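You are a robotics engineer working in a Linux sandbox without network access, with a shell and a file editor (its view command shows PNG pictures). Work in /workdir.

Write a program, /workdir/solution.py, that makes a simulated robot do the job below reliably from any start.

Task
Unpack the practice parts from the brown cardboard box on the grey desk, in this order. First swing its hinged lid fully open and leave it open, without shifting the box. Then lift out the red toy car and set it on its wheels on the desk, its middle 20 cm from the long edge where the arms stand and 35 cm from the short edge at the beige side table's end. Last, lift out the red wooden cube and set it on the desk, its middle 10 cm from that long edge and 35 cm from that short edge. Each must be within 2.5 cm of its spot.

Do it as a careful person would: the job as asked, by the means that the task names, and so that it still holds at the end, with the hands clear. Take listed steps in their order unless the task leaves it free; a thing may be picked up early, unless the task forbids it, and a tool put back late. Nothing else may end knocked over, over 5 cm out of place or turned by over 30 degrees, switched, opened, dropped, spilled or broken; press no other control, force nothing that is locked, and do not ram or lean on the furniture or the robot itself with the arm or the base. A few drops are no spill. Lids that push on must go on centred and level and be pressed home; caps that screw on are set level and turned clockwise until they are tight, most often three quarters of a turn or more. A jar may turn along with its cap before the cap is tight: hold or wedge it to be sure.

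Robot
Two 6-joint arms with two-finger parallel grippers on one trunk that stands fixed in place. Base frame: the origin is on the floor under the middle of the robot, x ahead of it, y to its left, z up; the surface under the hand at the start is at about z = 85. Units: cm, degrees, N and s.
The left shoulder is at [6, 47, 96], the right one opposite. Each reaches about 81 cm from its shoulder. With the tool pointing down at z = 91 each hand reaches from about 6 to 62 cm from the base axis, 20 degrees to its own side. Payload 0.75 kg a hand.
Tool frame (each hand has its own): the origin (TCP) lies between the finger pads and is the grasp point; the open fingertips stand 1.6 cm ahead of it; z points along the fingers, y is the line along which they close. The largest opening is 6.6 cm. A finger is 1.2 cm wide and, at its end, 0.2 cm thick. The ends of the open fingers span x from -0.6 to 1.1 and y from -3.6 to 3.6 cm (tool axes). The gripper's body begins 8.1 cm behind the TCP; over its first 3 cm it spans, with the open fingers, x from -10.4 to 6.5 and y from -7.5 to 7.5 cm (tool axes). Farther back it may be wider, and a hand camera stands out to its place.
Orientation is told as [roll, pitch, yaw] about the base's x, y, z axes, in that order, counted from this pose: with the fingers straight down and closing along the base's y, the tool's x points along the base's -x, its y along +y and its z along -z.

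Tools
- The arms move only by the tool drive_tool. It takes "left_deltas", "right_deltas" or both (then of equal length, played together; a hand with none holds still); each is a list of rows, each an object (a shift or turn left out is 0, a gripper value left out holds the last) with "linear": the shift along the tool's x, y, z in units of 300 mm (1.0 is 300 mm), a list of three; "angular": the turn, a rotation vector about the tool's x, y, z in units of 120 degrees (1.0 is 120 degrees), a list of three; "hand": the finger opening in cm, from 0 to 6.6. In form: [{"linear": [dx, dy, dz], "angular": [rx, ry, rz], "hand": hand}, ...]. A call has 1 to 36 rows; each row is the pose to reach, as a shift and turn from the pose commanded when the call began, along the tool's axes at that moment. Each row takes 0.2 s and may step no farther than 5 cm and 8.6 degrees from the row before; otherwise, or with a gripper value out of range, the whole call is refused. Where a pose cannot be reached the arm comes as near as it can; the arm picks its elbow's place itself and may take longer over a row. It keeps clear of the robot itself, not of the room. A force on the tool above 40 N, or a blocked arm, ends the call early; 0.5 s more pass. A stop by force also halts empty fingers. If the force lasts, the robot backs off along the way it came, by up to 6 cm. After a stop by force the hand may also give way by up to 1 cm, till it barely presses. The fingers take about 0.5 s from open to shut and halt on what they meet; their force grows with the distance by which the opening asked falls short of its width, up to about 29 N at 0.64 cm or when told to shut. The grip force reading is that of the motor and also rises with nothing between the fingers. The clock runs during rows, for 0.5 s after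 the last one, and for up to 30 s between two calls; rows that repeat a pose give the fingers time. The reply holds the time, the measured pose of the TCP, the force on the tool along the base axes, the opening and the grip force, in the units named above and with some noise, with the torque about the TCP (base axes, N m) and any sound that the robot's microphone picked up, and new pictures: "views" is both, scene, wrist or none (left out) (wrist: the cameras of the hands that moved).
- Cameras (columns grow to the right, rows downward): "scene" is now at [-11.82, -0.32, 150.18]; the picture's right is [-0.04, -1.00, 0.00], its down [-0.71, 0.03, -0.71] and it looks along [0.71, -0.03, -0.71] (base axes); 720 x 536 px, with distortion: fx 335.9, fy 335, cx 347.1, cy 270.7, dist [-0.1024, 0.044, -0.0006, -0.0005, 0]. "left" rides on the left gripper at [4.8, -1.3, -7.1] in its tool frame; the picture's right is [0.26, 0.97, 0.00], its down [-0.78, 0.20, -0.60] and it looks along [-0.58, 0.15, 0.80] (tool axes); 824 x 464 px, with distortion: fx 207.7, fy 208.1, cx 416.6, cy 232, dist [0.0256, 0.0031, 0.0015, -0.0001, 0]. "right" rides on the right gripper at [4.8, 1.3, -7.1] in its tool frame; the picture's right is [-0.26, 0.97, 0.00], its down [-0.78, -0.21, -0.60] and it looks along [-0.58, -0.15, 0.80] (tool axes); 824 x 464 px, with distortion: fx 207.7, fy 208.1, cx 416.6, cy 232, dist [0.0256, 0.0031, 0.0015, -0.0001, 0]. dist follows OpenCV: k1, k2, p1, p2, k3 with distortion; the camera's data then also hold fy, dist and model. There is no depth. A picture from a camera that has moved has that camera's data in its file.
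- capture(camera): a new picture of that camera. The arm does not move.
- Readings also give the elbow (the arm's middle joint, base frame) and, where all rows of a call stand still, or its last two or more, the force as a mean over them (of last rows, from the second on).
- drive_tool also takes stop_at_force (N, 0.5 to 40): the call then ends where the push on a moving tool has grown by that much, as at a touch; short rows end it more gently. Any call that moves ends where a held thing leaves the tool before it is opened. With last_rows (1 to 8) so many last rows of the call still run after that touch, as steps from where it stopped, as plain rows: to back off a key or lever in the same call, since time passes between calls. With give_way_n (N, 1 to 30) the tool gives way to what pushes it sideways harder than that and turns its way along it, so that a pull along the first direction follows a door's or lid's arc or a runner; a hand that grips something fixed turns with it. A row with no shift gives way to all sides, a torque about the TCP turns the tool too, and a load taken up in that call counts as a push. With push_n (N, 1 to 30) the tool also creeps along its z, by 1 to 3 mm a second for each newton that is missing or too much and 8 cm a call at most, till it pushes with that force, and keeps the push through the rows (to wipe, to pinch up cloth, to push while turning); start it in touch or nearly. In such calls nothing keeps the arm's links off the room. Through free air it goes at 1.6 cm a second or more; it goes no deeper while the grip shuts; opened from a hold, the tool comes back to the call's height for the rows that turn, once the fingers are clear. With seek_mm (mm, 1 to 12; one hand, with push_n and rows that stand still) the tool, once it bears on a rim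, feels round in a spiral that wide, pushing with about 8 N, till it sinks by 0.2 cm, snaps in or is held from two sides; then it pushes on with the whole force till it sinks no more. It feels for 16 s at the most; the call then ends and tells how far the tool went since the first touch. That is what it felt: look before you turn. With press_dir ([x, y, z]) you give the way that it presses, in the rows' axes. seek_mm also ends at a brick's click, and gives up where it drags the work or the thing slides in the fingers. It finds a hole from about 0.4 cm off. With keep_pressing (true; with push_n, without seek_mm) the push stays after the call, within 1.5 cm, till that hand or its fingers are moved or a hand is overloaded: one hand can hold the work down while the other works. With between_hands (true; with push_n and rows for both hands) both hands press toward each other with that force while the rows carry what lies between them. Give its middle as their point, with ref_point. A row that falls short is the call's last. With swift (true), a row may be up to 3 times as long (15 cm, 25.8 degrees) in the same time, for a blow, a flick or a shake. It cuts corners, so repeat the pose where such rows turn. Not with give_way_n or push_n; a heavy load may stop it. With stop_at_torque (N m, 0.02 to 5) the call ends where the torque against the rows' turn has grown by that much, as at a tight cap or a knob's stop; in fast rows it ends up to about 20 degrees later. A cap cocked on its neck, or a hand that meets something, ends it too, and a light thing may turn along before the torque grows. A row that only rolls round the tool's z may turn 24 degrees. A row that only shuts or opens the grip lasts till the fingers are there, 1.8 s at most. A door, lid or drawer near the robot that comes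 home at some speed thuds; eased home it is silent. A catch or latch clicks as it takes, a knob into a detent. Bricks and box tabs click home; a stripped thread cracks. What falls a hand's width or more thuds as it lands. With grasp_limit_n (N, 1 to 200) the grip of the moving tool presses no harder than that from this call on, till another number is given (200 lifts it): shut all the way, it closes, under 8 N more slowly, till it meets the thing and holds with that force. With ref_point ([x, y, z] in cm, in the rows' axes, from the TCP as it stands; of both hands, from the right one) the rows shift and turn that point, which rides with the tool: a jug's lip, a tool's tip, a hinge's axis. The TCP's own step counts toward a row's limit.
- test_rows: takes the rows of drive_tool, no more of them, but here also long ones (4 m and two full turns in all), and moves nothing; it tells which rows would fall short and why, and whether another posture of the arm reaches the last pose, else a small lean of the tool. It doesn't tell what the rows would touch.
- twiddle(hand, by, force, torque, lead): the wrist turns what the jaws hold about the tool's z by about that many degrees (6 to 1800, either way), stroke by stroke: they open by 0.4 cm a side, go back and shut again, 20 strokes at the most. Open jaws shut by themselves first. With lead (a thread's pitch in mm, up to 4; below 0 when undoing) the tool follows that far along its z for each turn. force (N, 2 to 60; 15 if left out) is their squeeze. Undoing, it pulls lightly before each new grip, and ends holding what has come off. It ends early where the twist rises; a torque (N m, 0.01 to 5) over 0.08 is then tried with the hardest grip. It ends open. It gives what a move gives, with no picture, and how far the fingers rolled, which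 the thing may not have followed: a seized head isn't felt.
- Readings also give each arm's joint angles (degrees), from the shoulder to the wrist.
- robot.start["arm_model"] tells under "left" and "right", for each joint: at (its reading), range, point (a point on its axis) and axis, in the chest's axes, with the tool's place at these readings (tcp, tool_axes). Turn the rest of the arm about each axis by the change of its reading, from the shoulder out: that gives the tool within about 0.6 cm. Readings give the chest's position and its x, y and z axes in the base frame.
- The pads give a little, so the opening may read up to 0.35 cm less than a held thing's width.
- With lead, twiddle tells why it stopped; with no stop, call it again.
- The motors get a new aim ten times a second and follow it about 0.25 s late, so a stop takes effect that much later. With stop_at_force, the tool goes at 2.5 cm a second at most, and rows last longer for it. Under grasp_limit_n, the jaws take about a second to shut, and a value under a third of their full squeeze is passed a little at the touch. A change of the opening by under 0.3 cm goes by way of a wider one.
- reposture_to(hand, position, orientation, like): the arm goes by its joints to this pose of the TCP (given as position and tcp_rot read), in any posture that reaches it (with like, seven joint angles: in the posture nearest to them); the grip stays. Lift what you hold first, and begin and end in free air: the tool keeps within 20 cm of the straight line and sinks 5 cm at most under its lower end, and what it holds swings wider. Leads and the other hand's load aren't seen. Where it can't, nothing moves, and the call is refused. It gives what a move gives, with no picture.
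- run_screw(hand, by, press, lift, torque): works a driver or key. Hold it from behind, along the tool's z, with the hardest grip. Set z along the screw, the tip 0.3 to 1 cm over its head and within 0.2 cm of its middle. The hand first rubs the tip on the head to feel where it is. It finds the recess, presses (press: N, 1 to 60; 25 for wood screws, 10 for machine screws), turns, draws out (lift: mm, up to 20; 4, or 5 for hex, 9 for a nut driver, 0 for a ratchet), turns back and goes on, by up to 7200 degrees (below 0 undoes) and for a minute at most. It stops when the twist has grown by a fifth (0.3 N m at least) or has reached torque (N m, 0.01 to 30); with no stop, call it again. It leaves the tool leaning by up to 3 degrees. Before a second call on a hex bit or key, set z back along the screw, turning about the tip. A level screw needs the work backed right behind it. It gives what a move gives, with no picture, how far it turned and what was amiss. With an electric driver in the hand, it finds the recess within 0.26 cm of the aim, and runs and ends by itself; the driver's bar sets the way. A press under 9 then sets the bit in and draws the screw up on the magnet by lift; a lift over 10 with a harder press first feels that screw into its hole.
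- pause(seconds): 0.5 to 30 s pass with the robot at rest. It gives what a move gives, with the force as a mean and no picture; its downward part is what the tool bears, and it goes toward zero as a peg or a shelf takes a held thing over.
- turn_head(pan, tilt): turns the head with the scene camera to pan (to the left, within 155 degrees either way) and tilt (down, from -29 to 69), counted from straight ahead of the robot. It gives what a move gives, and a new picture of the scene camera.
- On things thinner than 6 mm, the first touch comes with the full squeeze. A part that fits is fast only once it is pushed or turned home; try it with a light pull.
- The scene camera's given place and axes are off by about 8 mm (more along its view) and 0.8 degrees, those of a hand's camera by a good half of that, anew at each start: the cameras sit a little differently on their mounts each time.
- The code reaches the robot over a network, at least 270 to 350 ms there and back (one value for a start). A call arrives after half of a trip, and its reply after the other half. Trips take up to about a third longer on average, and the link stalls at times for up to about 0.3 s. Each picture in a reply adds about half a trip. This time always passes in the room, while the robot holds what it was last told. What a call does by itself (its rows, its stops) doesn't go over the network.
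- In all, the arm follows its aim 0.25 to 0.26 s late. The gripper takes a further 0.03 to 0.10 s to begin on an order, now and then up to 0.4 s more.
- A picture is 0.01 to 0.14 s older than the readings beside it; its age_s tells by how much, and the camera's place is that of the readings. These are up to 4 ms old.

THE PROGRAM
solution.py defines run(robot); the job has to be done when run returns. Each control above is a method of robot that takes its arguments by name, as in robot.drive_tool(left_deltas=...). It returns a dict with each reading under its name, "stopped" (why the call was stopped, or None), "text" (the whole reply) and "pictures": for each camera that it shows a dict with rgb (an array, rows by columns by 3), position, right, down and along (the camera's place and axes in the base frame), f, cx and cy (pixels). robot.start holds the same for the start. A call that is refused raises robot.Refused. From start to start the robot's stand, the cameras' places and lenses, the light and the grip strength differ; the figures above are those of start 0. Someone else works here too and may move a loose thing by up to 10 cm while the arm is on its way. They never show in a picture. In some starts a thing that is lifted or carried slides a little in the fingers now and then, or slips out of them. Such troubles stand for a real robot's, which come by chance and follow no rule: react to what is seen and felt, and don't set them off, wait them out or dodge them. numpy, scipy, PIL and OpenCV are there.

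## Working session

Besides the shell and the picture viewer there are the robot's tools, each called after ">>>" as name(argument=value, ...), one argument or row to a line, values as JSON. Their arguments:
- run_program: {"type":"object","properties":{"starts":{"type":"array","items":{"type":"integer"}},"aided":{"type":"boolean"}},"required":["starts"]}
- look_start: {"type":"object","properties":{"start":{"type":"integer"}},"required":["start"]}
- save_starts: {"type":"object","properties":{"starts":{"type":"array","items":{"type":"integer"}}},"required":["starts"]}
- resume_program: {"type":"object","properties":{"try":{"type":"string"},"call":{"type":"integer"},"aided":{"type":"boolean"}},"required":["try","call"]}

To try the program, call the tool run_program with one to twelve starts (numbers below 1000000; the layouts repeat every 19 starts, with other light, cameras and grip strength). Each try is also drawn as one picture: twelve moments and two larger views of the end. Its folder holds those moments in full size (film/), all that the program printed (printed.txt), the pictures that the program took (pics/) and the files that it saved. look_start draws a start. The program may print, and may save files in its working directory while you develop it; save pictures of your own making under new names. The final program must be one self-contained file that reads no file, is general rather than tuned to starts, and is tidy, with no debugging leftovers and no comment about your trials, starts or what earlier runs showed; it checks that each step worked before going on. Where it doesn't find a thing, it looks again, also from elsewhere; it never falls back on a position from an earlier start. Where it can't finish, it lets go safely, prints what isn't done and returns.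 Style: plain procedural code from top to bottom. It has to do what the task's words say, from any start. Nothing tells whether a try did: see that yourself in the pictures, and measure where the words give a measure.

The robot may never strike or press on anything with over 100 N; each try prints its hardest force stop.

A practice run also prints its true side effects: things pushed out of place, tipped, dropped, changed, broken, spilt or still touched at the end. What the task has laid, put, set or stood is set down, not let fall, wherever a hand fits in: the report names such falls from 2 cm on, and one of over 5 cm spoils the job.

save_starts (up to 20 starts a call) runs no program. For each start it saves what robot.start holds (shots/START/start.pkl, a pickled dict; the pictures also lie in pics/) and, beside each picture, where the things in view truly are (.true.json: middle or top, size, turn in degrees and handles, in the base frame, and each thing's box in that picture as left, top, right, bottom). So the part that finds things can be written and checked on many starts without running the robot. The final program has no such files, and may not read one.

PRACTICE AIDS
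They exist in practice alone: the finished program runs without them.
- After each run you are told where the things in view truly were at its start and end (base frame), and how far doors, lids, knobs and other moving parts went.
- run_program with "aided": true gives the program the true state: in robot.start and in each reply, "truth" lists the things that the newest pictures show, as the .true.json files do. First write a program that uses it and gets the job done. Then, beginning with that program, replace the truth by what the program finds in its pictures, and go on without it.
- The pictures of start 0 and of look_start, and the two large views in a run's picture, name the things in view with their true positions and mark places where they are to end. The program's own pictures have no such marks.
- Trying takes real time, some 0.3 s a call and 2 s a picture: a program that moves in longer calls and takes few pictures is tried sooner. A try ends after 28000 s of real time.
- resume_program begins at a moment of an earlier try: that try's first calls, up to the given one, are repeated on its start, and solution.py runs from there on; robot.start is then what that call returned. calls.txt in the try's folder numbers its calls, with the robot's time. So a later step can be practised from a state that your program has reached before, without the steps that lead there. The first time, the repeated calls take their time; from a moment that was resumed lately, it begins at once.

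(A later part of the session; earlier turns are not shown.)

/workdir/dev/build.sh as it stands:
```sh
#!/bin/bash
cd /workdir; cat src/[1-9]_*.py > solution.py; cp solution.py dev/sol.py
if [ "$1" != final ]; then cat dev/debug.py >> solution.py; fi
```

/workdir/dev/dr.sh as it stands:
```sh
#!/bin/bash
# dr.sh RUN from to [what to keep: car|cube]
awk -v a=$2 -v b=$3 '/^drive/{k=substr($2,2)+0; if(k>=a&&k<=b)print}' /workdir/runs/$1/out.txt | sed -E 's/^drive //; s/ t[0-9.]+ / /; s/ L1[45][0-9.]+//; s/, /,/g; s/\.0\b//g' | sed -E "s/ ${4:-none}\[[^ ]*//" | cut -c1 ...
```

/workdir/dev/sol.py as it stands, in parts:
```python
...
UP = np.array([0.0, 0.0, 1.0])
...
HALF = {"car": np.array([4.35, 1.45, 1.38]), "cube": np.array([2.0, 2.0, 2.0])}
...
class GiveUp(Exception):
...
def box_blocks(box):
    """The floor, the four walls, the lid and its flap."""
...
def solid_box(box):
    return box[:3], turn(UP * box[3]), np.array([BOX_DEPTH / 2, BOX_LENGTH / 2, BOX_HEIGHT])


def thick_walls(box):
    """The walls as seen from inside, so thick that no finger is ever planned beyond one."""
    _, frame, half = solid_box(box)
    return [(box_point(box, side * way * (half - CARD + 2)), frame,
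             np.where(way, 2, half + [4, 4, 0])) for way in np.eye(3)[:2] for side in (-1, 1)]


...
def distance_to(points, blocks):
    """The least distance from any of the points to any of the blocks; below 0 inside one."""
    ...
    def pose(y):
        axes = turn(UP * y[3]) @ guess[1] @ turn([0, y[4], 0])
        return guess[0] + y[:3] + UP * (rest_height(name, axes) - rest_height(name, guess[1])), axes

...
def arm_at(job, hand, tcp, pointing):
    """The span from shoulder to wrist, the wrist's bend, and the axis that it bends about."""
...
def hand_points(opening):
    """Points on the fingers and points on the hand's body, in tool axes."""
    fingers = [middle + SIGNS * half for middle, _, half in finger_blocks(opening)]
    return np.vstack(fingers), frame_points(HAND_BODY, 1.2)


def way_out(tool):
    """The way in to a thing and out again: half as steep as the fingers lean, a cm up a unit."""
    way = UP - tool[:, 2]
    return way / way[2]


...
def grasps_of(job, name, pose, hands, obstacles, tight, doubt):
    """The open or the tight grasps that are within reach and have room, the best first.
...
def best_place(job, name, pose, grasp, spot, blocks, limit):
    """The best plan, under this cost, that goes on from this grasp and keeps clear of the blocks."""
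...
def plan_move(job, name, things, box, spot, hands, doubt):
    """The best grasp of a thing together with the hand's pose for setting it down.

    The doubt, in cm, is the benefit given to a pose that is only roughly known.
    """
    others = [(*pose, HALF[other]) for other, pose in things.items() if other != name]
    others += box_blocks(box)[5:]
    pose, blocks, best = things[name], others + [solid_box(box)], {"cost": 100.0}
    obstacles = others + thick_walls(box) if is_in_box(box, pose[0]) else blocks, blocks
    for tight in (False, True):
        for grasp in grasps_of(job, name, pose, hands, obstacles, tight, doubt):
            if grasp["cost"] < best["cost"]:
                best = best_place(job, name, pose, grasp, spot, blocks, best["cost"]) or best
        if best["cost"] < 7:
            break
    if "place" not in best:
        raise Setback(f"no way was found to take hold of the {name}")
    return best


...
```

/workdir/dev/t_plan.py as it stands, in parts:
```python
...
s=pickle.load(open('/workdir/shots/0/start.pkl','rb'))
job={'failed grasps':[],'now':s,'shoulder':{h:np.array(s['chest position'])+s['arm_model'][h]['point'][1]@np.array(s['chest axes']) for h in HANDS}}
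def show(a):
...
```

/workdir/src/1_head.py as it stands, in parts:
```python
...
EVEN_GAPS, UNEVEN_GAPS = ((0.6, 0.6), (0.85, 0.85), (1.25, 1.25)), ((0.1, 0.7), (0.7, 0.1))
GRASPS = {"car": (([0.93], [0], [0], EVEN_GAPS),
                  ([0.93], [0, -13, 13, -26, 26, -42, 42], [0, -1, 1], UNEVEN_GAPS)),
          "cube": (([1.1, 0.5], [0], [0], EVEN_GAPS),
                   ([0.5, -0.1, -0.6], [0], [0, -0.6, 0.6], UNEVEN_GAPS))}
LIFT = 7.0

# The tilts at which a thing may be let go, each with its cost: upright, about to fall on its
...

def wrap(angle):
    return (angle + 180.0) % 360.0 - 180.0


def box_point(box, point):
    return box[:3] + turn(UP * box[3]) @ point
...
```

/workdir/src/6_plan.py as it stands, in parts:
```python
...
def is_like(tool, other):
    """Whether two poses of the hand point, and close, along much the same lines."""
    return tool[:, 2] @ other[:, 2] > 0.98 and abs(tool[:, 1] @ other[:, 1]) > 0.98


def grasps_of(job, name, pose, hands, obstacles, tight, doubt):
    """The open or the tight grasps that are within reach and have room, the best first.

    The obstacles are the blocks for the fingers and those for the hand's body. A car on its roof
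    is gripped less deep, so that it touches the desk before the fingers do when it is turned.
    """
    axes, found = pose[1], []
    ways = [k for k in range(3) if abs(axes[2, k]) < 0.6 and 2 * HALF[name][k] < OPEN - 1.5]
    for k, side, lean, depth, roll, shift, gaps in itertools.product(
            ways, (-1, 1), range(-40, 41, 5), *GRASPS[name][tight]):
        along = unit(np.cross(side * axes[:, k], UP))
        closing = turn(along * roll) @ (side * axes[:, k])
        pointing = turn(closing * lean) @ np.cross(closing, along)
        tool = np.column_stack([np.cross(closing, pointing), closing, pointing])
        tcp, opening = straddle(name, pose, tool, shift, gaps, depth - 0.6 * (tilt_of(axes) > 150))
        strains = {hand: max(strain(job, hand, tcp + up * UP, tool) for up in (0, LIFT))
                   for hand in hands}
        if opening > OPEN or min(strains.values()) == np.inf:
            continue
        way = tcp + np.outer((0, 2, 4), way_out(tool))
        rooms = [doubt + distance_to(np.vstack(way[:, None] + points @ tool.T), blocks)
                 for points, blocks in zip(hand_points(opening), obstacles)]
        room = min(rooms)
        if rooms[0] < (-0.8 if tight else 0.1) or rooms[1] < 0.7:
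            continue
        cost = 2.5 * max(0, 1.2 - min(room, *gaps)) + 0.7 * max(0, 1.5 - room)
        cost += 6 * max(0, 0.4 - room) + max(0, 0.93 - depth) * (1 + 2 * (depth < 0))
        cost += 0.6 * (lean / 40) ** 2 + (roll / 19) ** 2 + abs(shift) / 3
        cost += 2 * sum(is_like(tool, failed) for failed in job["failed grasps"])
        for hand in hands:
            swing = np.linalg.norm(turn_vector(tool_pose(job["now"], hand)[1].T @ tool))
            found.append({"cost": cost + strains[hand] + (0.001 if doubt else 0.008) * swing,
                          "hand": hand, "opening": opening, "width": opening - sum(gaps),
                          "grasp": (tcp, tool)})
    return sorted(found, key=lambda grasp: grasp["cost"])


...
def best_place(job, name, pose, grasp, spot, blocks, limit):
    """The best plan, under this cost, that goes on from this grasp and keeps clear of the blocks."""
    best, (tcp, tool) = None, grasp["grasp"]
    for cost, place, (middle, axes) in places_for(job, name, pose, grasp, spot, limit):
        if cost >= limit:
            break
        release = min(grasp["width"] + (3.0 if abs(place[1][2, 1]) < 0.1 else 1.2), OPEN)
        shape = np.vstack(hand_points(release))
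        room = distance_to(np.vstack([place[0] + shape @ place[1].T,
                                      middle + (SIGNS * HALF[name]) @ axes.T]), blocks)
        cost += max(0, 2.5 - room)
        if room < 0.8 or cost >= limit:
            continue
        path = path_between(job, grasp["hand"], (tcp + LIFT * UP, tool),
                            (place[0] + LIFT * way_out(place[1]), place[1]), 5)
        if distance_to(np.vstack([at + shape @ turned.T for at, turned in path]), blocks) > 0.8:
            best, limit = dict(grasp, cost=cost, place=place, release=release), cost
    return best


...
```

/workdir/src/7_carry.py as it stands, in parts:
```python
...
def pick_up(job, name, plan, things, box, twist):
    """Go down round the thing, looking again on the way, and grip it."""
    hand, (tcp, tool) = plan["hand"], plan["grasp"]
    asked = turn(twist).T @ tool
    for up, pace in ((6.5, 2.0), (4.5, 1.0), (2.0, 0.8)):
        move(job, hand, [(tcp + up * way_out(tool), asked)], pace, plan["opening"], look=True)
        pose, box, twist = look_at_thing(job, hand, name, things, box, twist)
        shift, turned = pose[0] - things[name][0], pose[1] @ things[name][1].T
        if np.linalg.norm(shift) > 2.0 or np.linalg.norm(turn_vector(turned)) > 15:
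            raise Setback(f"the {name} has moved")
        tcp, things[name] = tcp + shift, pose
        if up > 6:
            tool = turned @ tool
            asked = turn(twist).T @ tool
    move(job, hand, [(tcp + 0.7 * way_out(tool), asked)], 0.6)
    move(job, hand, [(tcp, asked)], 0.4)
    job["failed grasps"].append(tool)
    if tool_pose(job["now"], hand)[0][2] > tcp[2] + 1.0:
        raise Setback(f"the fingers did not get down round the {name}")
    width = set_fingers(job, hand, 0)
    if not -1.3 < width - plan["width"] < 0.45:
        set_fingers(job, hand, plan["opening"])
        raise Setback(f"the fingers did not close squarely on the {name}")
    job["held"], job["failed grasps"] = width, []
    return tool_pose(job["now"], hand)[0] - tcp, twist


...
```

```bash
cd /workdir; python3 dev/ev.py 029_start5 029_start6 029_start4 | sed -E 's/ cube\[[^ ]*( [^ ]*)*\] yaw[^ ]* up[^ ]*//; s/ cube\[[^ ]*$//' | cut -c1-150 | awk '/^==/{n=0} {n++} n>5 && n<30'
```

```text
#22 see car[ 0.06 -5.83 1.77] yaw-91 up1.0 | car[36.1,8.9,87.0]/-90/0
  #22 plan 'right' c (4.29) o (4.04) ([36.5,8.8,87.8]),([0.01,0.5,-0.87]),([-1.,0.02,0.])
DROPPED
  #32 BOX [ 33.2  12.9 -91. ] r n26 [27.97, -38.06, 106.8]  w6.01
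#33 see car[ 1.42 -7.12 1.78] yaw-81 up1.0 | car[34.5,5.8,87.0]/-80/0
  #33 plan 'right' c (3.85) o (3.87) ([33.,5.5,88.1]),([0.16,0.37,-0.92]),([-0.96,-0.15,-0.22])
#34 see car[ 1.47 -7.22 1.78] yaw-82 up1.0 | car[34.5,5.8,87.0]/-80/0
  #34 plan 'right' c (4.25) o (3.87) ([34.2,5.5,88.1]),([0.16,0.37,-0.92]),([-0.97,-0.13,-0.22])
#44 see car[ 2.22 -10.54  3.38] yaw-83 up0.9 | car[35.3,2.2,88.6]/-78/29
  #44 plan 'right' c (4.08) o (4.69) ([33.6,2.1,89.8]),([0.17,0.37,-0.92]),([-0.97,-0.12,-0.22])
#45 see car[ 2.74 -10.46  2.87] yaw-75 up0.9 | car[35.3,2.2,88.6]/-78/29
  #45 plan 'right' c (6.25) o (5.08) ([34.2,2.9,89.8]),([0.35,0.35,-0.87]),([-0.87,-0.21,-0.44])
#54 see car[ 2.8 -7.02 1.78] yaw-92 up1.0 | car[35.9,5.7,87.0]/-91/0
  #54 plan 'right' c (5.47) o (4.14) ([33.9,5.8,88.4]),([0.44,0.16,-0.89]),([-0.9,0.03,-0.44])
#55 see car[ 2.89 -7.05 1.79] yaw-93 up1.0 | car[35.9,5.7,87.0]/-91/0
  #55 plan 'right' c (7.02) o (4.14) ([35.2,4.5,88.2]),([0.44,0.15,-0.89]),([-0.9,0.05,-0.44])
#75 see car[ 8.88 -22.41  1.38] yaw-90 up1.0 | car[42.2,-9.5,86.6]/-90/0
  #75 plan 'left' c (1.11) o (6.4) ([32.7,19.9,88.1]),([0.34,0.,-0.94]),([-0.,1.,0.])
#76 see car[ 9.19 -22.28  1.38] yaw-97 up1.0 | car[42.2,-9.5,86.6]/-90/0
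  #76 plan 'left' c (1.24) o (6.4) ([33.8,19.9,89.]),([0.42,-0.01,-0.91]),([0.02,1.,0.])
#100 see car[ 8.92 -22.41  1.38] yaw-90 up1.0 | car[42.2,-9.5,86.6]/-90/0
  #21 plan 'right' c (3.57) o (4.04) ([41.3,9.1,87.7]),([0.02,0.64,-0.77]),([-1.,0.03,0.])
#22 see car[ 0.03 -5.99 1.77] yaw-92 up1.0 | car[41.2,8.9,87.0]/-90/0
  #22 plan 'right' c (5.88) o (3.64) ([41.,8.1,87.9]),([0.02,0.57,-0.82]),([-1.,0.03,0.])
  #27 BOX [ 41.1  14.7 -90. ] r n4 [40.86, 8.49, 87.98]  w3.64
  #30 BOX [ 40.6  14.1 -91. ] r n23 [28.38, -37.71, 107.71]  w3.67
#31 see car[ -0.07 -10.06  1.78] yaw-87 up1.0 | car[40.5,4.0,87.0]/-88/0
  #31 plan 'right' c (5.01) o (4.54) ([40.5,4.4,87.7]),([-0.03,0.5,-0.87]),([-1.,-0.06,0.])
#32 see car[ -0.06 -10.29  1.78] yaw-90 up1.0 | car[40.5,4.0,87.0]/-88/0
  #32 plan 'right' c (6.14) o (4.04) ([40.5,4.,88.1]),([-0.,0.42,-0.91]),([-1.,-0.01,0.])
  #39 BOX [ 40.5  13.7 -91. ] r n9 [40.19, 3.79, 92.81]  w2.79
DROPPED
  #42 BOX [ 39.   12.8 -92. ] r n25 [27.93, -37.98, 106.79]  w5.98
#43 see car[ 1.8 -4.9  1.78] yaw-68 up1.0 | car[40.6,7.8,87.0]/-68/0
  #43 plan 'right' c (5.83) o (4.14) ([39.7,7.8,88.5]),([0.17,0.6,-0.78]),([-0.84,-0.33,-0.44])
#44 see car[ 1.73 -4.82 1.77] yaw-71 up1.0 | car[40.6,7.8,87.0]/-68/0
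  #44 plan 'right' c (6.33) o (4.14) ([39.7,7.6,88.8]),([0.23,0.53,-0.81]),([-0.85,-0.3,-0.44])
#64 see car[ 8.06 -21.43  1.38] yaw-48 up1.0 | car[46.2,-8.7,86.6]/-52/0
  #64 plan 'left' c (1.71) o (6.4) ([39.7,20.7,88.7]),([0.42,-0.01,-0.91]),([0.02,1.,0.])
#65 see car[ 7.14 -20.35  1.38] yaw131 up1.0 | car[46.2,-8.7,86.6]/-52/0
  #65 plan 'left' c (1.66) o (6.4) ([39.8,20.6,88.5]),([0.42,-0.03,-0.91]),([0.07,1.,0.])
#85 see car[ 8.05 -21.4  1.38] yaw-48 up1.0 | car[46.2,-8.7,86.6]/-52/0
  #21 plan 'right' c (1.82) o (4.54) ([37.,2.5,87.7]),([-0.,0.42,-0.91]),([-1.,-0.01,0.])
#22 see car[ 0.03 -6.  1.77] yaw-90 up1.0 | car[36.1,3.9,87.0]/-90/0
  #22 plan 'right' c (2.79) o (4.04) ([36.2,3.7,87.5]),([0.,0.42,-0.91]),([-1.,0.,0.])
DROPPED
  #32 BOX [ 31.9   6.7 -96. ] r n26 [28.0, -37.9, 106.87]  w6.01
#33 see car[ 1.18 -10.46  3.64] yaw-72 up0.8 | car[32.3,-3.9,88.6]/-67/31
  #33 plan 'right' c (1.58) o (4.54) ([32.9,-4.8,89.3]),([0.03,-0.08,-1.]),([-0.95,-0.31,0.])
#34 see car[ 1.65 -10.53  3.13] yaw-65 up0.9 | car[32.3,-3.9,88.6]/-67/31
  #34 plan 'right' c (3.98) o (3.64) ([31.5,-3.1,88.7]),([0.,0.,-1.]),([-0.91,-0.42,-0.])
#56 see car[ 11.45 -21.56  1.38] yaw-95 up1.0 | car[41.1,-15.6,86.6]/-95/0
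  #56 plan 'left' c (9.87) o (4.7) ([30.1,12.8,89.3]),([0.57,-0.04,-0.82]),([0.07,1.,-0.])
#57 see car[ 11.47 -21.5  1.38] yaw-96 up1.0 | car[41.1,-15.6,86.6]/-95/0
  #57 plan 'left' c (7.18) o (5.6) ([30.1,14.2,88.7]),([-0.5,0.05,-0.87]),([-0.09,-1.,0.])
#59 see | car[41.1,-15.6,86.6]/-95/0
  #59 plan 'left' c (5.23) o (6.4) ([29.7,14.1,89.]),([-0.5,0.07,-0.87]),([-0.13,-0.99,0.])
  #66 BOX [ 31.5   6.7 -95. ] l n8 [29.64, 13.97, 93.94]  w3.88
#70 see car[ 11.59 -21.78  1.38] yaw-95 up1.0 | car[41.1,-15.6,86.6]/-95/0
  #70 plan 'right' c (6.51) o (5.1) ([31.7,11.2,88.7]),([0.22,0.36,-0.91]),([-0.85,0.52,-0.])
#71 see | car[41.1,-15.6,86.6]/-95/0
  #71 plan 'right' c (10.1) o (4.7) ([31.7,12.6,89.7]),([0.28,0.41,-0.87]),([-0.82,0.57,0.])
#92 see car[ 11.58 -21.78  1.38] yaw-95 up1.0 | car[41.1,-15.6,86.6]/-95/0
```

```bash
cd /workdir; bash dev/build.sh; for r in 027_start44 027_start47 029_start3 029_start9 029_start0 029_start6; do python3 dev/ev.py $r | grep plan | sed -n 2p | cut -c1-110; done; bash dev/dr.sh 029_start6 23 30 cube | cut -c1-140; cd dev; cat > t_plan4.py <<'P'
from t_plan import *
import sol
b0=np.r_[40.5,15,85,0,150.]
for dx,cx,cy in ((0.5,0,-6),(0.8,0,-6),(0.8,0.2,-5.8),(0.8,-0.2,-5.7)):
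    box=b0+[dx,0,0,0,0]; T={'car':pose('car',box,cx,cy,-90),'cube':pose('cube',box,0,7,0)}
    others=[(*T['cube'],HALF['cube'])]+box_blocks(box)[5:]; blocks=others+[solid_box(box)]; obst=(others+thick_walls(box),blocks)
    for tight in (False,True):
        G=grasps_of(job,'car',T['car'],['right'],obst,tight,0.0); n=0
        for g in G[:40]:
            p=best_place(job,'car',T['car'],g,np.array([46,-10,85.]),blocks,100)
            tcp,tool=g['grasp']; way=tcp+np.outer((0,2,4),way_out(tool))
            rooms=[distance_to(np.vstack(way[:,None]+pts@tool.T),bl) for pts,bl in zip(hand_points(g['opening']),obst)]
            print(dx,cx,tight,f"g{g['cost']:.1f} all{p['cost'] if p else 99:.1f} o{g['opening']}",tcp.round(1),tool[:,2].round(2),tool[:,0].round(1),np.round(rooms,2),np.round(arm_at(job,'right',tcp+7*UP,tool[:,2])[:2],1))
            n+=1
            if n>2: break
P
OMP_NUM_THREADS=1 python3 t_plan4.py | cut -c1-150
```

```text
  #22 plan 'right' c (6.21) o (3.64) ([41.7,8.,88.]),([0.02,0.57,-0.82]),([-1.,0.03,0.])
  #22 plan 'right' c (5.41) o (3.64) ([41.5,7.2,86.8]),([-0.01,0.57,-0.82]),([-1.,-0.02,0.])
  #22 plan 'right' c (6.35) o (3.64) ([41.2,8.5,87.7]),([0.02,0.57,-0.82]),([-1.,0.03,0.])
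  #22 plan 'right' c (5.53) o (4.04) ([41.5,7.6,87.]),([-0.04,0.57,-0.82]),([-1.,-0.06,0.])
  #22 plan 'right' c (5.49) o (3.64) ([41.2,7.5,87.1]),([0.,0.57,-0.82]),([-1.,0.,0.])
  #22 plan 'right' c (5.88) o (3.64) ([41.,8.1,87.9]),([0.02,0.57,-0.82]),([-1.,0.03,0.])
#23 r n3 [40.95,6.06,94.49] [1.9,-37.4,86] F[-13.2,-16.2,-0.1] w3.6  car[41.2,8.9,87]/-90/0 B[41.2,14.9]/-90
#24 r n4 [40.96,6.97,92.96] [0.1,-37.2,86.3] F[3.5,3.4,5.7] w3.6  car[41.2,8.9,87]/-90/0 B[41.2,14.9]/-90
#25 r n5 [40.74,7.39,90.01] [0.5,-36.5,85.8] F[2.3,1.5,4.2] w3.6  car[41.2,8.9,87]/-90/0 B[41.2,14.9]/-90
#26 r n3 [40.83,8.08,89.27] [0.1,-36.9,86.1] F[-11.5,-16.2,5] w3.6  car[41.4,9.6,87.1]/-90/8 B[41.2,14.9]/-90
#27 r n4 [40.86,8.49,87.98] [0.7,-36.8,86.1] F[-11,-14.1,5.4] w3.64  car[41.3,10.2,87.1]/-92/8 B[41.1,14.7]/-90
#28 r n3 [40.88,8.6,88] [0.7,-36.7,86.1] F[-14.1,-18.4,5.5] w3.4  car[41.3,10.2,87.1]/-92/9 B[41,14.7]/-90
#29 r n3 [40.83,8.57,87.59] [1.2,-36.6,85.7] F[-2.3,-4.4,4.8] w3.67  car[41,10.2,87]/-92/0 B[41,14.7]/-91
#30 r n23 [28.38,-37.71,107.71] [0.2,0.6,22.9] F[9.6,5.5,5.6] w3.67  car[40.5,4,87]/-88/0 B[40.6,14.1]/-91
0.5 0 True g6.9 all6.9 o3.64 [40.7  7.8 87.7] [-0.    0.57 -0.82] [ 0.  -0.8 -0.6] [0.28 1.1 ] [57.6 60.6]
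0.5 0 True g7.1 all7.1 o3.64 [41.3  7.8 87.7] [-0.    0.57 -0.82] [ 0.  -0.8 -0.6] [0.28 0.92] [57.9 61.8]
0.5 0 True g7.4 all7.4 o3.64 [40.7  7.4 87.4] [-0.    0.5  -0.87] [-0.   0.9  0.5] [0.29 1.12] [58.5 67.2]
0.8 0 True g7.0 all7.0 o3.64 [41.   7.8 87.7] [-0.    0.57 -0.82] [ 0.  -0.8 -0.6] [0.28 1.1 ] [57.7 61.2]
0.8 0 True g7.2 all7.2 o3.64 [41.6  7.8 87.7] [-0.    0.57 -0.82] [ 0.  -0.8 -0.6] [0.28 0.92] [58.1 62.4]
0.8 0 True g7.6 all7.6 o3.64 [41.   7.4 87.4] [-0.    0.5  -0.87] [-0.   0.9  0.5] [0.29 1.12] [58.7 67.8]
0.8 0.2 True g6.3 all6.3 o3.64 [41.2  8.  87.7] [-0.    0.57 -0.82] [ 0.  -0.8 -0.6] [0.48 1.05] [58.  61.9]
0.8 0.2 True g7.4 all7.5 o3.87 [41.6  8.5 87.7] [ 0.17  0.64 -0.75] [-0.1  0.8  0.6] [0.11 0.84] [55.1 42.2]
0.8 0.2 True g7.5 all7.6 o3.87 [41.6  8.6 87.7] [ 0.18  0.57 -0.8 ] [-0.1  0.8  0.6] [0.13 1.49] [56.4 48.8]
0.8 -0.2 True g6.5 all6.5 o3.64 [41.4  8.1 87.7] [-0.    0.57 -0.82] [ 0.  -0.8 -0.6] [0.48 0.97] [58.2 62.5]
0.8 -0.2 True g8.4 all8.4 o3.64 [40.8  8.1 87.7] [-0.    0.57 -0.82] [ 0.  -0.8 -0.6] [0.09 0.97] [57.9 61.3]
0.8 -0.2 True g8.9 all8.9 o3.64 [40.8  7.7 87.4] [-0.    0.5  -0.87] [-0.   0.9  0.5] [0.11 1.22] [58.8 68.1]
```

```bash
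cd /workdir; python3 - <<'P'
def sub(path, old, new):
    s=open(path).read(); assert s.count(old)==1, (path, old, s.count(old)); open(path,'w').write(s.replace(old,new))
sub('src/6_plan.py','''        if rooms[0] < (-0.8 if tight else 0.1) or rooms[1] < 0.7:''','''        if np.any(np.less(rooms, LEAST_ROOM[tight])):''')
sub('src/1_head.py','''LIFT = 7.0
''','''LEAST_ROOM = ((0.1, 0.1), (-0.8, 0.7))  # for the fingers and for the hand's body
LIFT = 7.0
''')
sub('src/1_head.py','(([0.93], [0], [0], EVEN_GAPS),','(([0.93], [0], [0, -0.5, 0.5], EVEN_GAPS),')
P
bash dev/build.sh; cd dev; sed -i 's/for tight in (False,True):/for tight in (False,):/; s/if n>2/if n>3/' t_plan4.py; OMP_NUM_THREADS=1 python3 t_plan4.py | cut -c1-150
```

```text
0.5 0 False g5.7 all5.7 o4.04 [41.   8.3 87.7] [-0.    0.57 -0.82] [ 0.  -0.8 -0.6] [0.38 0.8 ] [58.1 62.1]
0.5 0 False g5.8 all5.8 o4.04 [41.   8.3 87.7] [-0.    0.64 -0.77] [ 0.  -0.8 -0.6] [0.31 0.34] [56.8 54.8]
0.5 0 False g5.8 all5.8 o4.04 [41.   8.8 87.7] [-0.    0.64 -0.77] [ 0.  -0.8 -0.6] [0.31 0.32] [57.1 55.5]
0.5 0 False g5.8 all5.8 o4.04 [41.   8.8 87.7] [-0.    0.57 -0.82] [ 0.  -0.8 -0.6] [0.38 0.5 ] [58.5 63.1]
0.8 0 False g5.8 all5.8 o4.04 [41.3  8.3 87.7] [-0.    0.57 -0.82] [ 0.  -0.8 -0.6] [0.38 0.8 ] [58.3 62.7]
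0.8 0 False g5.9 all5.9 o4.04 [41.3  8.3 87.7] [-0.    0.64 -0.77] [ 0.  -0.8 -0.6] [0.31 0.34] [56.9 55.4]
0.8 0 False g5.9 all5.9 o4.04 [41.3  8.8 87.7] [-0.    0.64 -0.77] [ 0.  -0.8 -0.6] [0.31 0.32] [57.3 56. ]
0.8 0 False g5.9 all5.9 o4.04 [41.3  8.8 87.7] [-0.    0.57 -0.82] [ 0.  -0.8 -0.6] [0.38 0.5 ] [58.7 63.7]
0.8 0.2 False g7.6 all7.6 o4.04 [41.5  8.5 87.7] [-0.    0.64 -0.77] [ 0.  -0.8 -0.6] [0.13 0.32] [57.2 56. ]
0.8 0.2 False g7.7 all7.7 o4.04 [41.5  9.  87.7] [-0.    0.64 -0.77] [ 0.  -0.8 -0.6] [0.13 0.18] [57.6 56.7]
0.8 0.2 False g7.8 all7.8 o4.04 [41.5  8.5 87.7] [-0.    0.57 -0.82] [ 0.  -0.8 -0.6] [0.19 0.65] [58.6 63.5]
0.8 0.2 False g8.2 all8.2 o4.04 [41.5  8.1 87.3] [-0.    0.57 -0.82] [-0.   0.8  0.6] [0.11 0.33] [58.1 61.9]
0.8 -0.2 False g7.6 all7.6 o4.04 [41.1  8.6 87.7] [-0.    0.64 -0.77] [ 0.  -0.8 -0.6] [0.13 0.32] [57.  55.4]
0.8 -0.2 False g7.7 all7.7 o4.04 [41.1  8.6 87.7] [-0.    0.57 -0.82] [ 0.  -0.8 -0.6] [0.19 0.59] [58.4 62.9]
0.8 -0.2 False g7.8 all7.8 o4.04 [41.1  9.1 87.7] [-0.    0.57 -0.82] [ 0.  -0.8 -0.6] [0.19 0.32] [58.8 64. ]
0.8 -0.2 False g8.1 all8.1 o4.04 [41.1  8.2 87.3] [-0.    0.57 -0.82] [-0.   0.8  0.6] [0.11 0.53] [57.9 61.3]
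```

```bash
cd /workdir; python3 - <<'P'
def sub(path, old, new):
    s=open(path).read(); assert s.count(old)==1, (path, old, s.count(old)); open(path,'w').write(s.replace(old,new))
sub('src/1_head.py','LEAST_ROOM = ((0.1, 0.1),','LEAST_ROOM = ((-0.1, 0.1),')
sub('src/1_head.py','[0, -1, 1], UNEVEN_GAPS','[0, -0.7, 0.7], UNEVEN_GAPS')
sub('src/6_plan.py','''        cost += 2 * sum(is_like(''','''        cost += 3 * tight + 2 * sum(is_like(''')
P
bash dev/build.sh; cd dev; cat > t_plan3.py <<'P'
from t_plan import *
if __name__=='__main__':
  C=[]
  for c in ((40.5,15),(35.5,15)):
    b0=np.r_[c,85,0,150.]; box=b0+[.7,0,0,0,0]
    for x,y,yaw,rot in ((0,-6,-90,(0,0,0)),(0.2,-5.7,-88,(0,0,0)),(-0.35,-5.7,-92,(0,0,0)),(0.7,-6,-90,(0,0,0)),(-1.2,-6,-90,(0,0,0)),(3.05,-6,-90,(0,0,0)),(-3.05,-6,-90,(0,0,0)),(0,-6,-30,(0,0,0)),(0,-10,-90,(0,0,0)),(0,-1,-90,(0,0,0))):
        T={'car':pose('car',box,x,y,yaw,rot),'cube':pose('cube',box,0,7,0)}; C.append(((x,y,yaw,max(rot,key=abs)),'car',T,box,b0))
    for x,y,yaw in ((0,7,0),(-2.85,7,0),(2.85,9,0),(0,12.4,0),(-2,8,45),(-2.3,11.8,0)):
        T={'car':pose('car',box,5.1,-25,-90),'cube':pose('cube',box,x,y,yaw)}; C.append(((x,y,yaw),'cube',T,box,b0))
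  print(*Pool(2).map(show,C),sep='\n')
P
OMP_NUM_THREADS=1 python3 t_plan3.py | cut -c1-120
```

```text
(0, -6, -90, 0) car r c5.8 o4.0 z87.7 dir[-0.  0.6 -0.8] roll0 room0.38 | [0. 0.] tilt0 3s
(0.2, -5.7, -88, 0) car r c8.9 o3.9 z87.7 dir[ 0.1 0.6 -0.7] roll13 room0.34 | [0. 0.] tilt0 5s
(-0.35, -5.7, -92, 0) car l c9.3 o4.0 z87.7 dir[-0. -0.6 -0.8] roll0 room0.20 | [0. 0.] tilt0 5s
(0.7, -6, -90, 0) car r c8.9 o3.9 z88.1 dir[ 0.2 0.6 -0.8] roll-13 room0.53 | [0. 0.] tilt0 6s
(-1.2, -6, -90, 0) car r c14.0 o3.6 z87.7 dir[-0.  0.6 -0.8] roll0 room-0.22 | [0. 0.] tilt0 5s
(3.05, -6, -90, 0) car r c14.6 o4.1 z88.5 dir[ 0.4 0.4 -0.8] roll-26 room-0.06 | [0. 0.] tilt0 3s
(-3.05, -6, -90, 0) car l c21.2 o3.9 z88.1 dir[-0.2 -0.5 -0.8] roll-13 room-0.71 | [0. 0.] tilt0 3s
(0, -6, -30, 0) car l c11.8 o3.9 z88.1 dir[ 0.3 -0.4 -0.8] roll-13 room0.60 | [0. 0.] tilt0 6s
(0, -10, -90, 0) car r c4.5 o4.0 z87.7 dir[-0.  0.5 -0.9] roll0 room0.45 | [0. 0.] tilt0 2s
(0, -1, -90, 0) car l c9.3 o4.0 z87.7 dir[ 0. -0.6 -0.8] roll0 room0.38 | [0. 0.] tilt0 8s
(0, 7, 0) cube l c1.3 o6.4 z88.7 dir[ 0.5 0. -0.9] roll0 room1.46 | [0. 0.] tilt0 1s
(-2.85, 7, 0) cube l c3.7 o6.4 z88.1 dir[-0.4 0. -0.9] roll0 room1.15 | [0. 0.] tilt0 1s
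(2.85, 9, 0) cube l c3.1 o5.1 z88.1 dir[ 0.5 0. -0.9] roll0 room0.60 | [0. 0.] tilt0 1s
(0, 12.4, 0) cube l c5.4 o5.1 z88.7 dir[ 0.  0.4 -0.9] roll0 room0.41 | [0. 0.] tilt0 1s
(-2, 8, 45) cube l c7.8 o5.1 z88.3 dir[-0.4 -0.4 -0.8] roll0 room0.05 | [0. 0.] tilt0 2s
(-2.3, 11.8, 0) cube l c17.2 o4.7 z88.7 dir[ 0.4 0. -0.9] roll0 room-0.65 | [0. 0.] tilt0 3s
(0, -6, -90, 0) car r c4.4 o4.0 z87.7 dir[-0.  0.6 -0.8] roll0 room0.38 | [0. 0.] tilt0 3s
(0.2, -5.7, -88, 0) car l c6.0 o4.0 z87.7 dir[ 0. -0.5 -0.9] roll0 room0.41 | [0. 0.] tilt0 2s
(-0.35, -5.7, -92, 0) car l c7.5 o4.0 z87.7 dir[-0. -0.5 -0.9] roll0 room0.27 | [0. 0.] tilt0 4s
(0.7, -6, -90, 0) car r c8.4 o3.9 z88.1 dir[ 0.2 0.5 -0.8] roll-13 room0.62 | [0. 0.] tilt0 5s
(-1.2, -6, -90, 0) car l c11.2 o3.9 z88.1 dir[-0.2 -0.4 -0.9] roll-13 room0.31 | [0. 0.] tilt0 5s
(3.05, -6, -90, 0) car l c13.7 o4.1 z88.5 dir[ 0.4 -0.3 -0.9] roll26 room-0.00 | [0. 0.] tilt0 2s
(-3.05, -6, -90, 0) car r c18.8 o3.9 z88.1 dir[-0.2 0.5 -0.8] roll13 room-0.71 | [0. 0.] tilt0 3s
(0, -6, -30, 0) car r c9.8 o4.1 z88.3 dir[ 0.1 0.4 -0.9] roll26 room0.98 | [0. 0.] tilt0 6s
(0, -10, -90, 0) car r c3.6 o4.0 z87.7 dir[-0.  0.4 -0.9] roll0 room0.50 | [0. 0.] tilt0 2s
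(0, -1, -90, 0) car l c6.0 o4.0 z87.7 dir[ 0. -0.5 -0.9] roll0 room0.45 | [0. 0.] tilt0 3s
(0, 7, 0) cube l c0.7 o6.4 z88.1 dir[ 0.4 0. -0.9] roll0 room1.45 | [0. 0.] tilt0 1s
(-2.85, 7, 0) cube l c3.0 o6.4 z88.1 dir[-0.4 0. -0.9] roll0 room1.15 | [0. 0.] tilt0 1s
(2.85, 9, 0) cube l c2.8 o5.1 z88.1 dir[ 0.4 0. -0.9] roll0 room0.64 | [0. 0.] tilt0 1s
(0, 12.4, 0) cube l c4.9 o5.1 z88.7 dir[ 0.  0.4 -0.9] roll0 room0.41 | [0. 0.] tilt0 1s
(-2, 8, 45) cube l c7.7 o5.1 z88.3 dir[-0.4 -0.4 -0.8] roll0 room0.05 | [0. 0.] tilt0 2s
(-2.3, 11.8, 0) cube l c16.6 o4.7 z88.7 dir[ 0.4 0. -0.9] roll0 room-0.65 | [0. 0.] tilt0 3s
```

```bash
cd /workdir; python3 - <<'P'
def sub(path, old, new):
    s=open(path).read(); assert s.count(old)==1, (path, old, s.count(old)); open(path,'w').write(s.replace(old,new))
sub('src/1_head.py','LEAST_ROOM = ((-0.1, 0.1),','LEAST_ROOM = ((-0.25, 0.1),')
sub('src/6_plan.py','cost += 3 * tight','cost += 5 * tight')
sub('src/6_plan.py','if best["cost"] < 7:','if best["cost"] < 9:')
P
bash dev/build.sh; cd dev; sed -i 's/plan_move(job, *name, *T, *box, *\([^,]*\), *HANDS/&/' t_plan.py; grep -n "plan_move" t_plan.py | cut -c1-200; sed 's/HANDS/["right"] if name=="car" else HANDS/' /dev/null; OMP_NUM_THREADS=1 python3 t_plan3.py | cut -c1-120 | grep car; cd ..; awk 'length>100{print FILENAME": "FNR": "length}' src/*.py; python3 -m pyflakes dev/sol.py 2>&1 | head; python3 - <<'P'
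import re,ast
s=open('/workdir/dev/sol.py').read(); t=ast.parse(s)
names=[n.name for n in t.body if isinstance(n,(ast.FunctionDef,ast.ClassDef))]+[x.id for n in t.body if isinstance(n,ast.Assign) for tt in n.targets for x in ast.walk(tt) if isinstance(x,ast.Name)]
print([n for n in names if len(re.findall(r'\b'+n+r'\b',s))<2])
P
```

```text
10:    try: p=plan_move(job,name,things,box,spot,HANDS,0.0)
(0, -6, -90, 0) car r c5.8 o4.0 z87.7 dir[-0.  0.6 -0.8] roll0 room0.38 | [0. 0.] tilt0 3s
(0.2, -5.7, -88, 0) car l c9.2 o4.0 z87.7 dir[ 0. -0.6 -0.8] roll0 room0.34 | [0. 0.] tilt0 5s
(-0.35, -5.7, -92, 0) car l c9.3 o4.0 z87.7 dir[-0. -0.6 -0.8] roll0 room0.20 | [0. 0.] tilt0 5s
(0.7, -6, -90, 0) car r c10.9 o3.9 z88.1 dir[ 0.2 0.6 -0.8] roll-13 room0.53 | [0. 0.] tilt0 5s
(-1.2, -6, -90, 0) car r c16.0 o3.6 z87.7 dir[-0.  0.6 -0.8] roll0 room-0.22 | [0. 0.] tilt0 6s
(3.05, -6, -90, 0) car r c16.6 o4.1 z88.5 dir[ 0.4 0.4 -0.8] roll-26 room-0.06 | [0. 0.] tilt0 3s
(-3.05, -6, -90, 0) car l c23.2 o3.9 z88.1 dir[-0.2 -0.5 -0.8] roll-13 room-0.71 | [0. 0.] tilt0 3s
(0, -6, -30, 0) car l c13.8 o3.9 z88.1 dir[ 0.3 -0.4 -0.8] roll-13 room0.60 | [0. 0.] tilt0 6s
(0, -10, -90, 0) car r c4.5 o4.0 z87.7 dir[-0.  0.5 -0.9] roll0 room0.45 | [0. 0.] tilt0 2s
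(0, -1, -90, 0) car l c9.3 o4.0 z87.7 dir[ 0. -0.6 -0.8] roll0 room0.38 | [0. 0.] tilt0 6s
(0, -6, -90, 0) car r c4.4 o4.0 z87.7 dir[-0.  0.6 -0.8] roll0 room0.38 | [0. 0.] tilt0 3s
(0.2, -5.7, -88, 0) car l c6.0 o4.0 z87.7 dir[ 0. -0.5 -0.9] roll0 room0.41 | [0. 0.] tilt0 2s
(-0.35, -5.7, -92, 0) car l c7.5 o4.0 z87.7 dir[-0. -0.5 -0.9] roll0 room0.27 | [0. 0.] tilt0 2s
(0.7, -6, -90, 0) car r c10.1 o4.0 z87.7 dir[-0.  0.6 -0.8] roll0 room-0.22 | [0. 0.] tilt0 5s
(-1.2, -6, -90, 0) car l c13.2 o3.9 z88.1 dir[-0.2 -0.4 -0.9] roll-13 room0.31 | [0. 0.] tilt0 5s
(3.05, -6, -90, 0) car l c15.7 o4.1 z88.5 dir[ 0.4 -0.3 -0.9] roll26 room-0.00 | [0. 0.] tilt0 2s
(-3.05, -6, -90, 0) car r c20.8 o3.9 z88.1 dir[-0.2 0.5 -0.8] roll13 room-0.71 | [0. 0.] tilt0 4s
(0, -6, -30, 0) car l c10.7 o4.0 z87.7 dir[ 0.4 -0.2 -0.9] roll0 room-0.07 | [0. 0.] tilt0 6s
(0, -10, -90, 0) car r c3.6 o4.0 z87.7 dir[-0.  0.4 -0.9] roll0 room0.50 | [0. 0.] tilt0 2s
(0, -1, -90, 0) car l c6.0 o4.0 z87.7 dir[ 0. -0.5 -0.9] roll0 room0.45 | [0. 0.] tilt0 3s
src/6_plan.py: 97: 101
python3.13: No module named pyflakes
['wrap', 'run']
```

```bash
cd /workdir; python3 - <<'P'
def sub(path, old, new, n=1):
    s=open(path).read(); assert s.count(old)==n, (path, old, s.count(old)); open(path,'w').write(s.replace(old,new))
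sub('src/1_head.py','''def wrap(angle):
    return (angle + 180.0) % 360.0 - 180.0


''','')
sub('src/6_plan.py','"""The best plan, under this cost, that goes on from this grasp and keeps clear of the blocks."""','"""The best plan under this cost that goes on from the grasp and keeps clear of the blocks."""')
sub('src/6_plan.py','''        cost += 5 * tight + 2 * sum(is_like(tool, failed) for failed in job["failed grasps"])
''','''        cost += 5 * tight + 2 * sum(is_like(tool, tried) for tried in job["tried grasps"])
''')
sub('src/6_plan.py','''    The obstacles are the blocks for the fingers and those for the hand's body. A car on its roof
    is gripped less deep, so that it touches the desk before the fingers do when it is turned.
''','''    The obstacles are the blocks for the fingers and those for the hand's body. A car on its roof
    is gripped less deep, so that it touches the desk before the fingers do when it is turned.
    A grasp like one that has just missed counts less.
''')
sub('src/7_carry.py','"failed grasps"','"tried grasps"',2)
sub('src/7_carry.py','''    """Go down round the thing, looking again on the way, and grip it."""''','''    """Go down round the thing, looking again on the way, and grip it.

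    Returns how far the hand is from the planned grasp, and its twist.
    """''')
sub('src/8_run.py','"failed grasps"','"tried grasps"')
sub('dev/t_plan.py',"'failed grasps'","'tried grasps'")
P
bash dev/build.sh final; awk 'length>100{print FILENAME": "FNR": "length}' solution.py; python3 -c "import solution"; grep -n "open(\|truth\|pickle\|print(" solution.py; wc -l solution.py; cp solution.py dev/solution_v2.py
```

```text
1268:            print("Backing off:", setback)
1316:            print("Once more:", setback)
1333:        print("Done: the lid is open, and the car and the cube are on their spots.")
1336:        print(f"Not done: {', '.join(job['to do'])} ({trouble}).")
1336 solution.py
```

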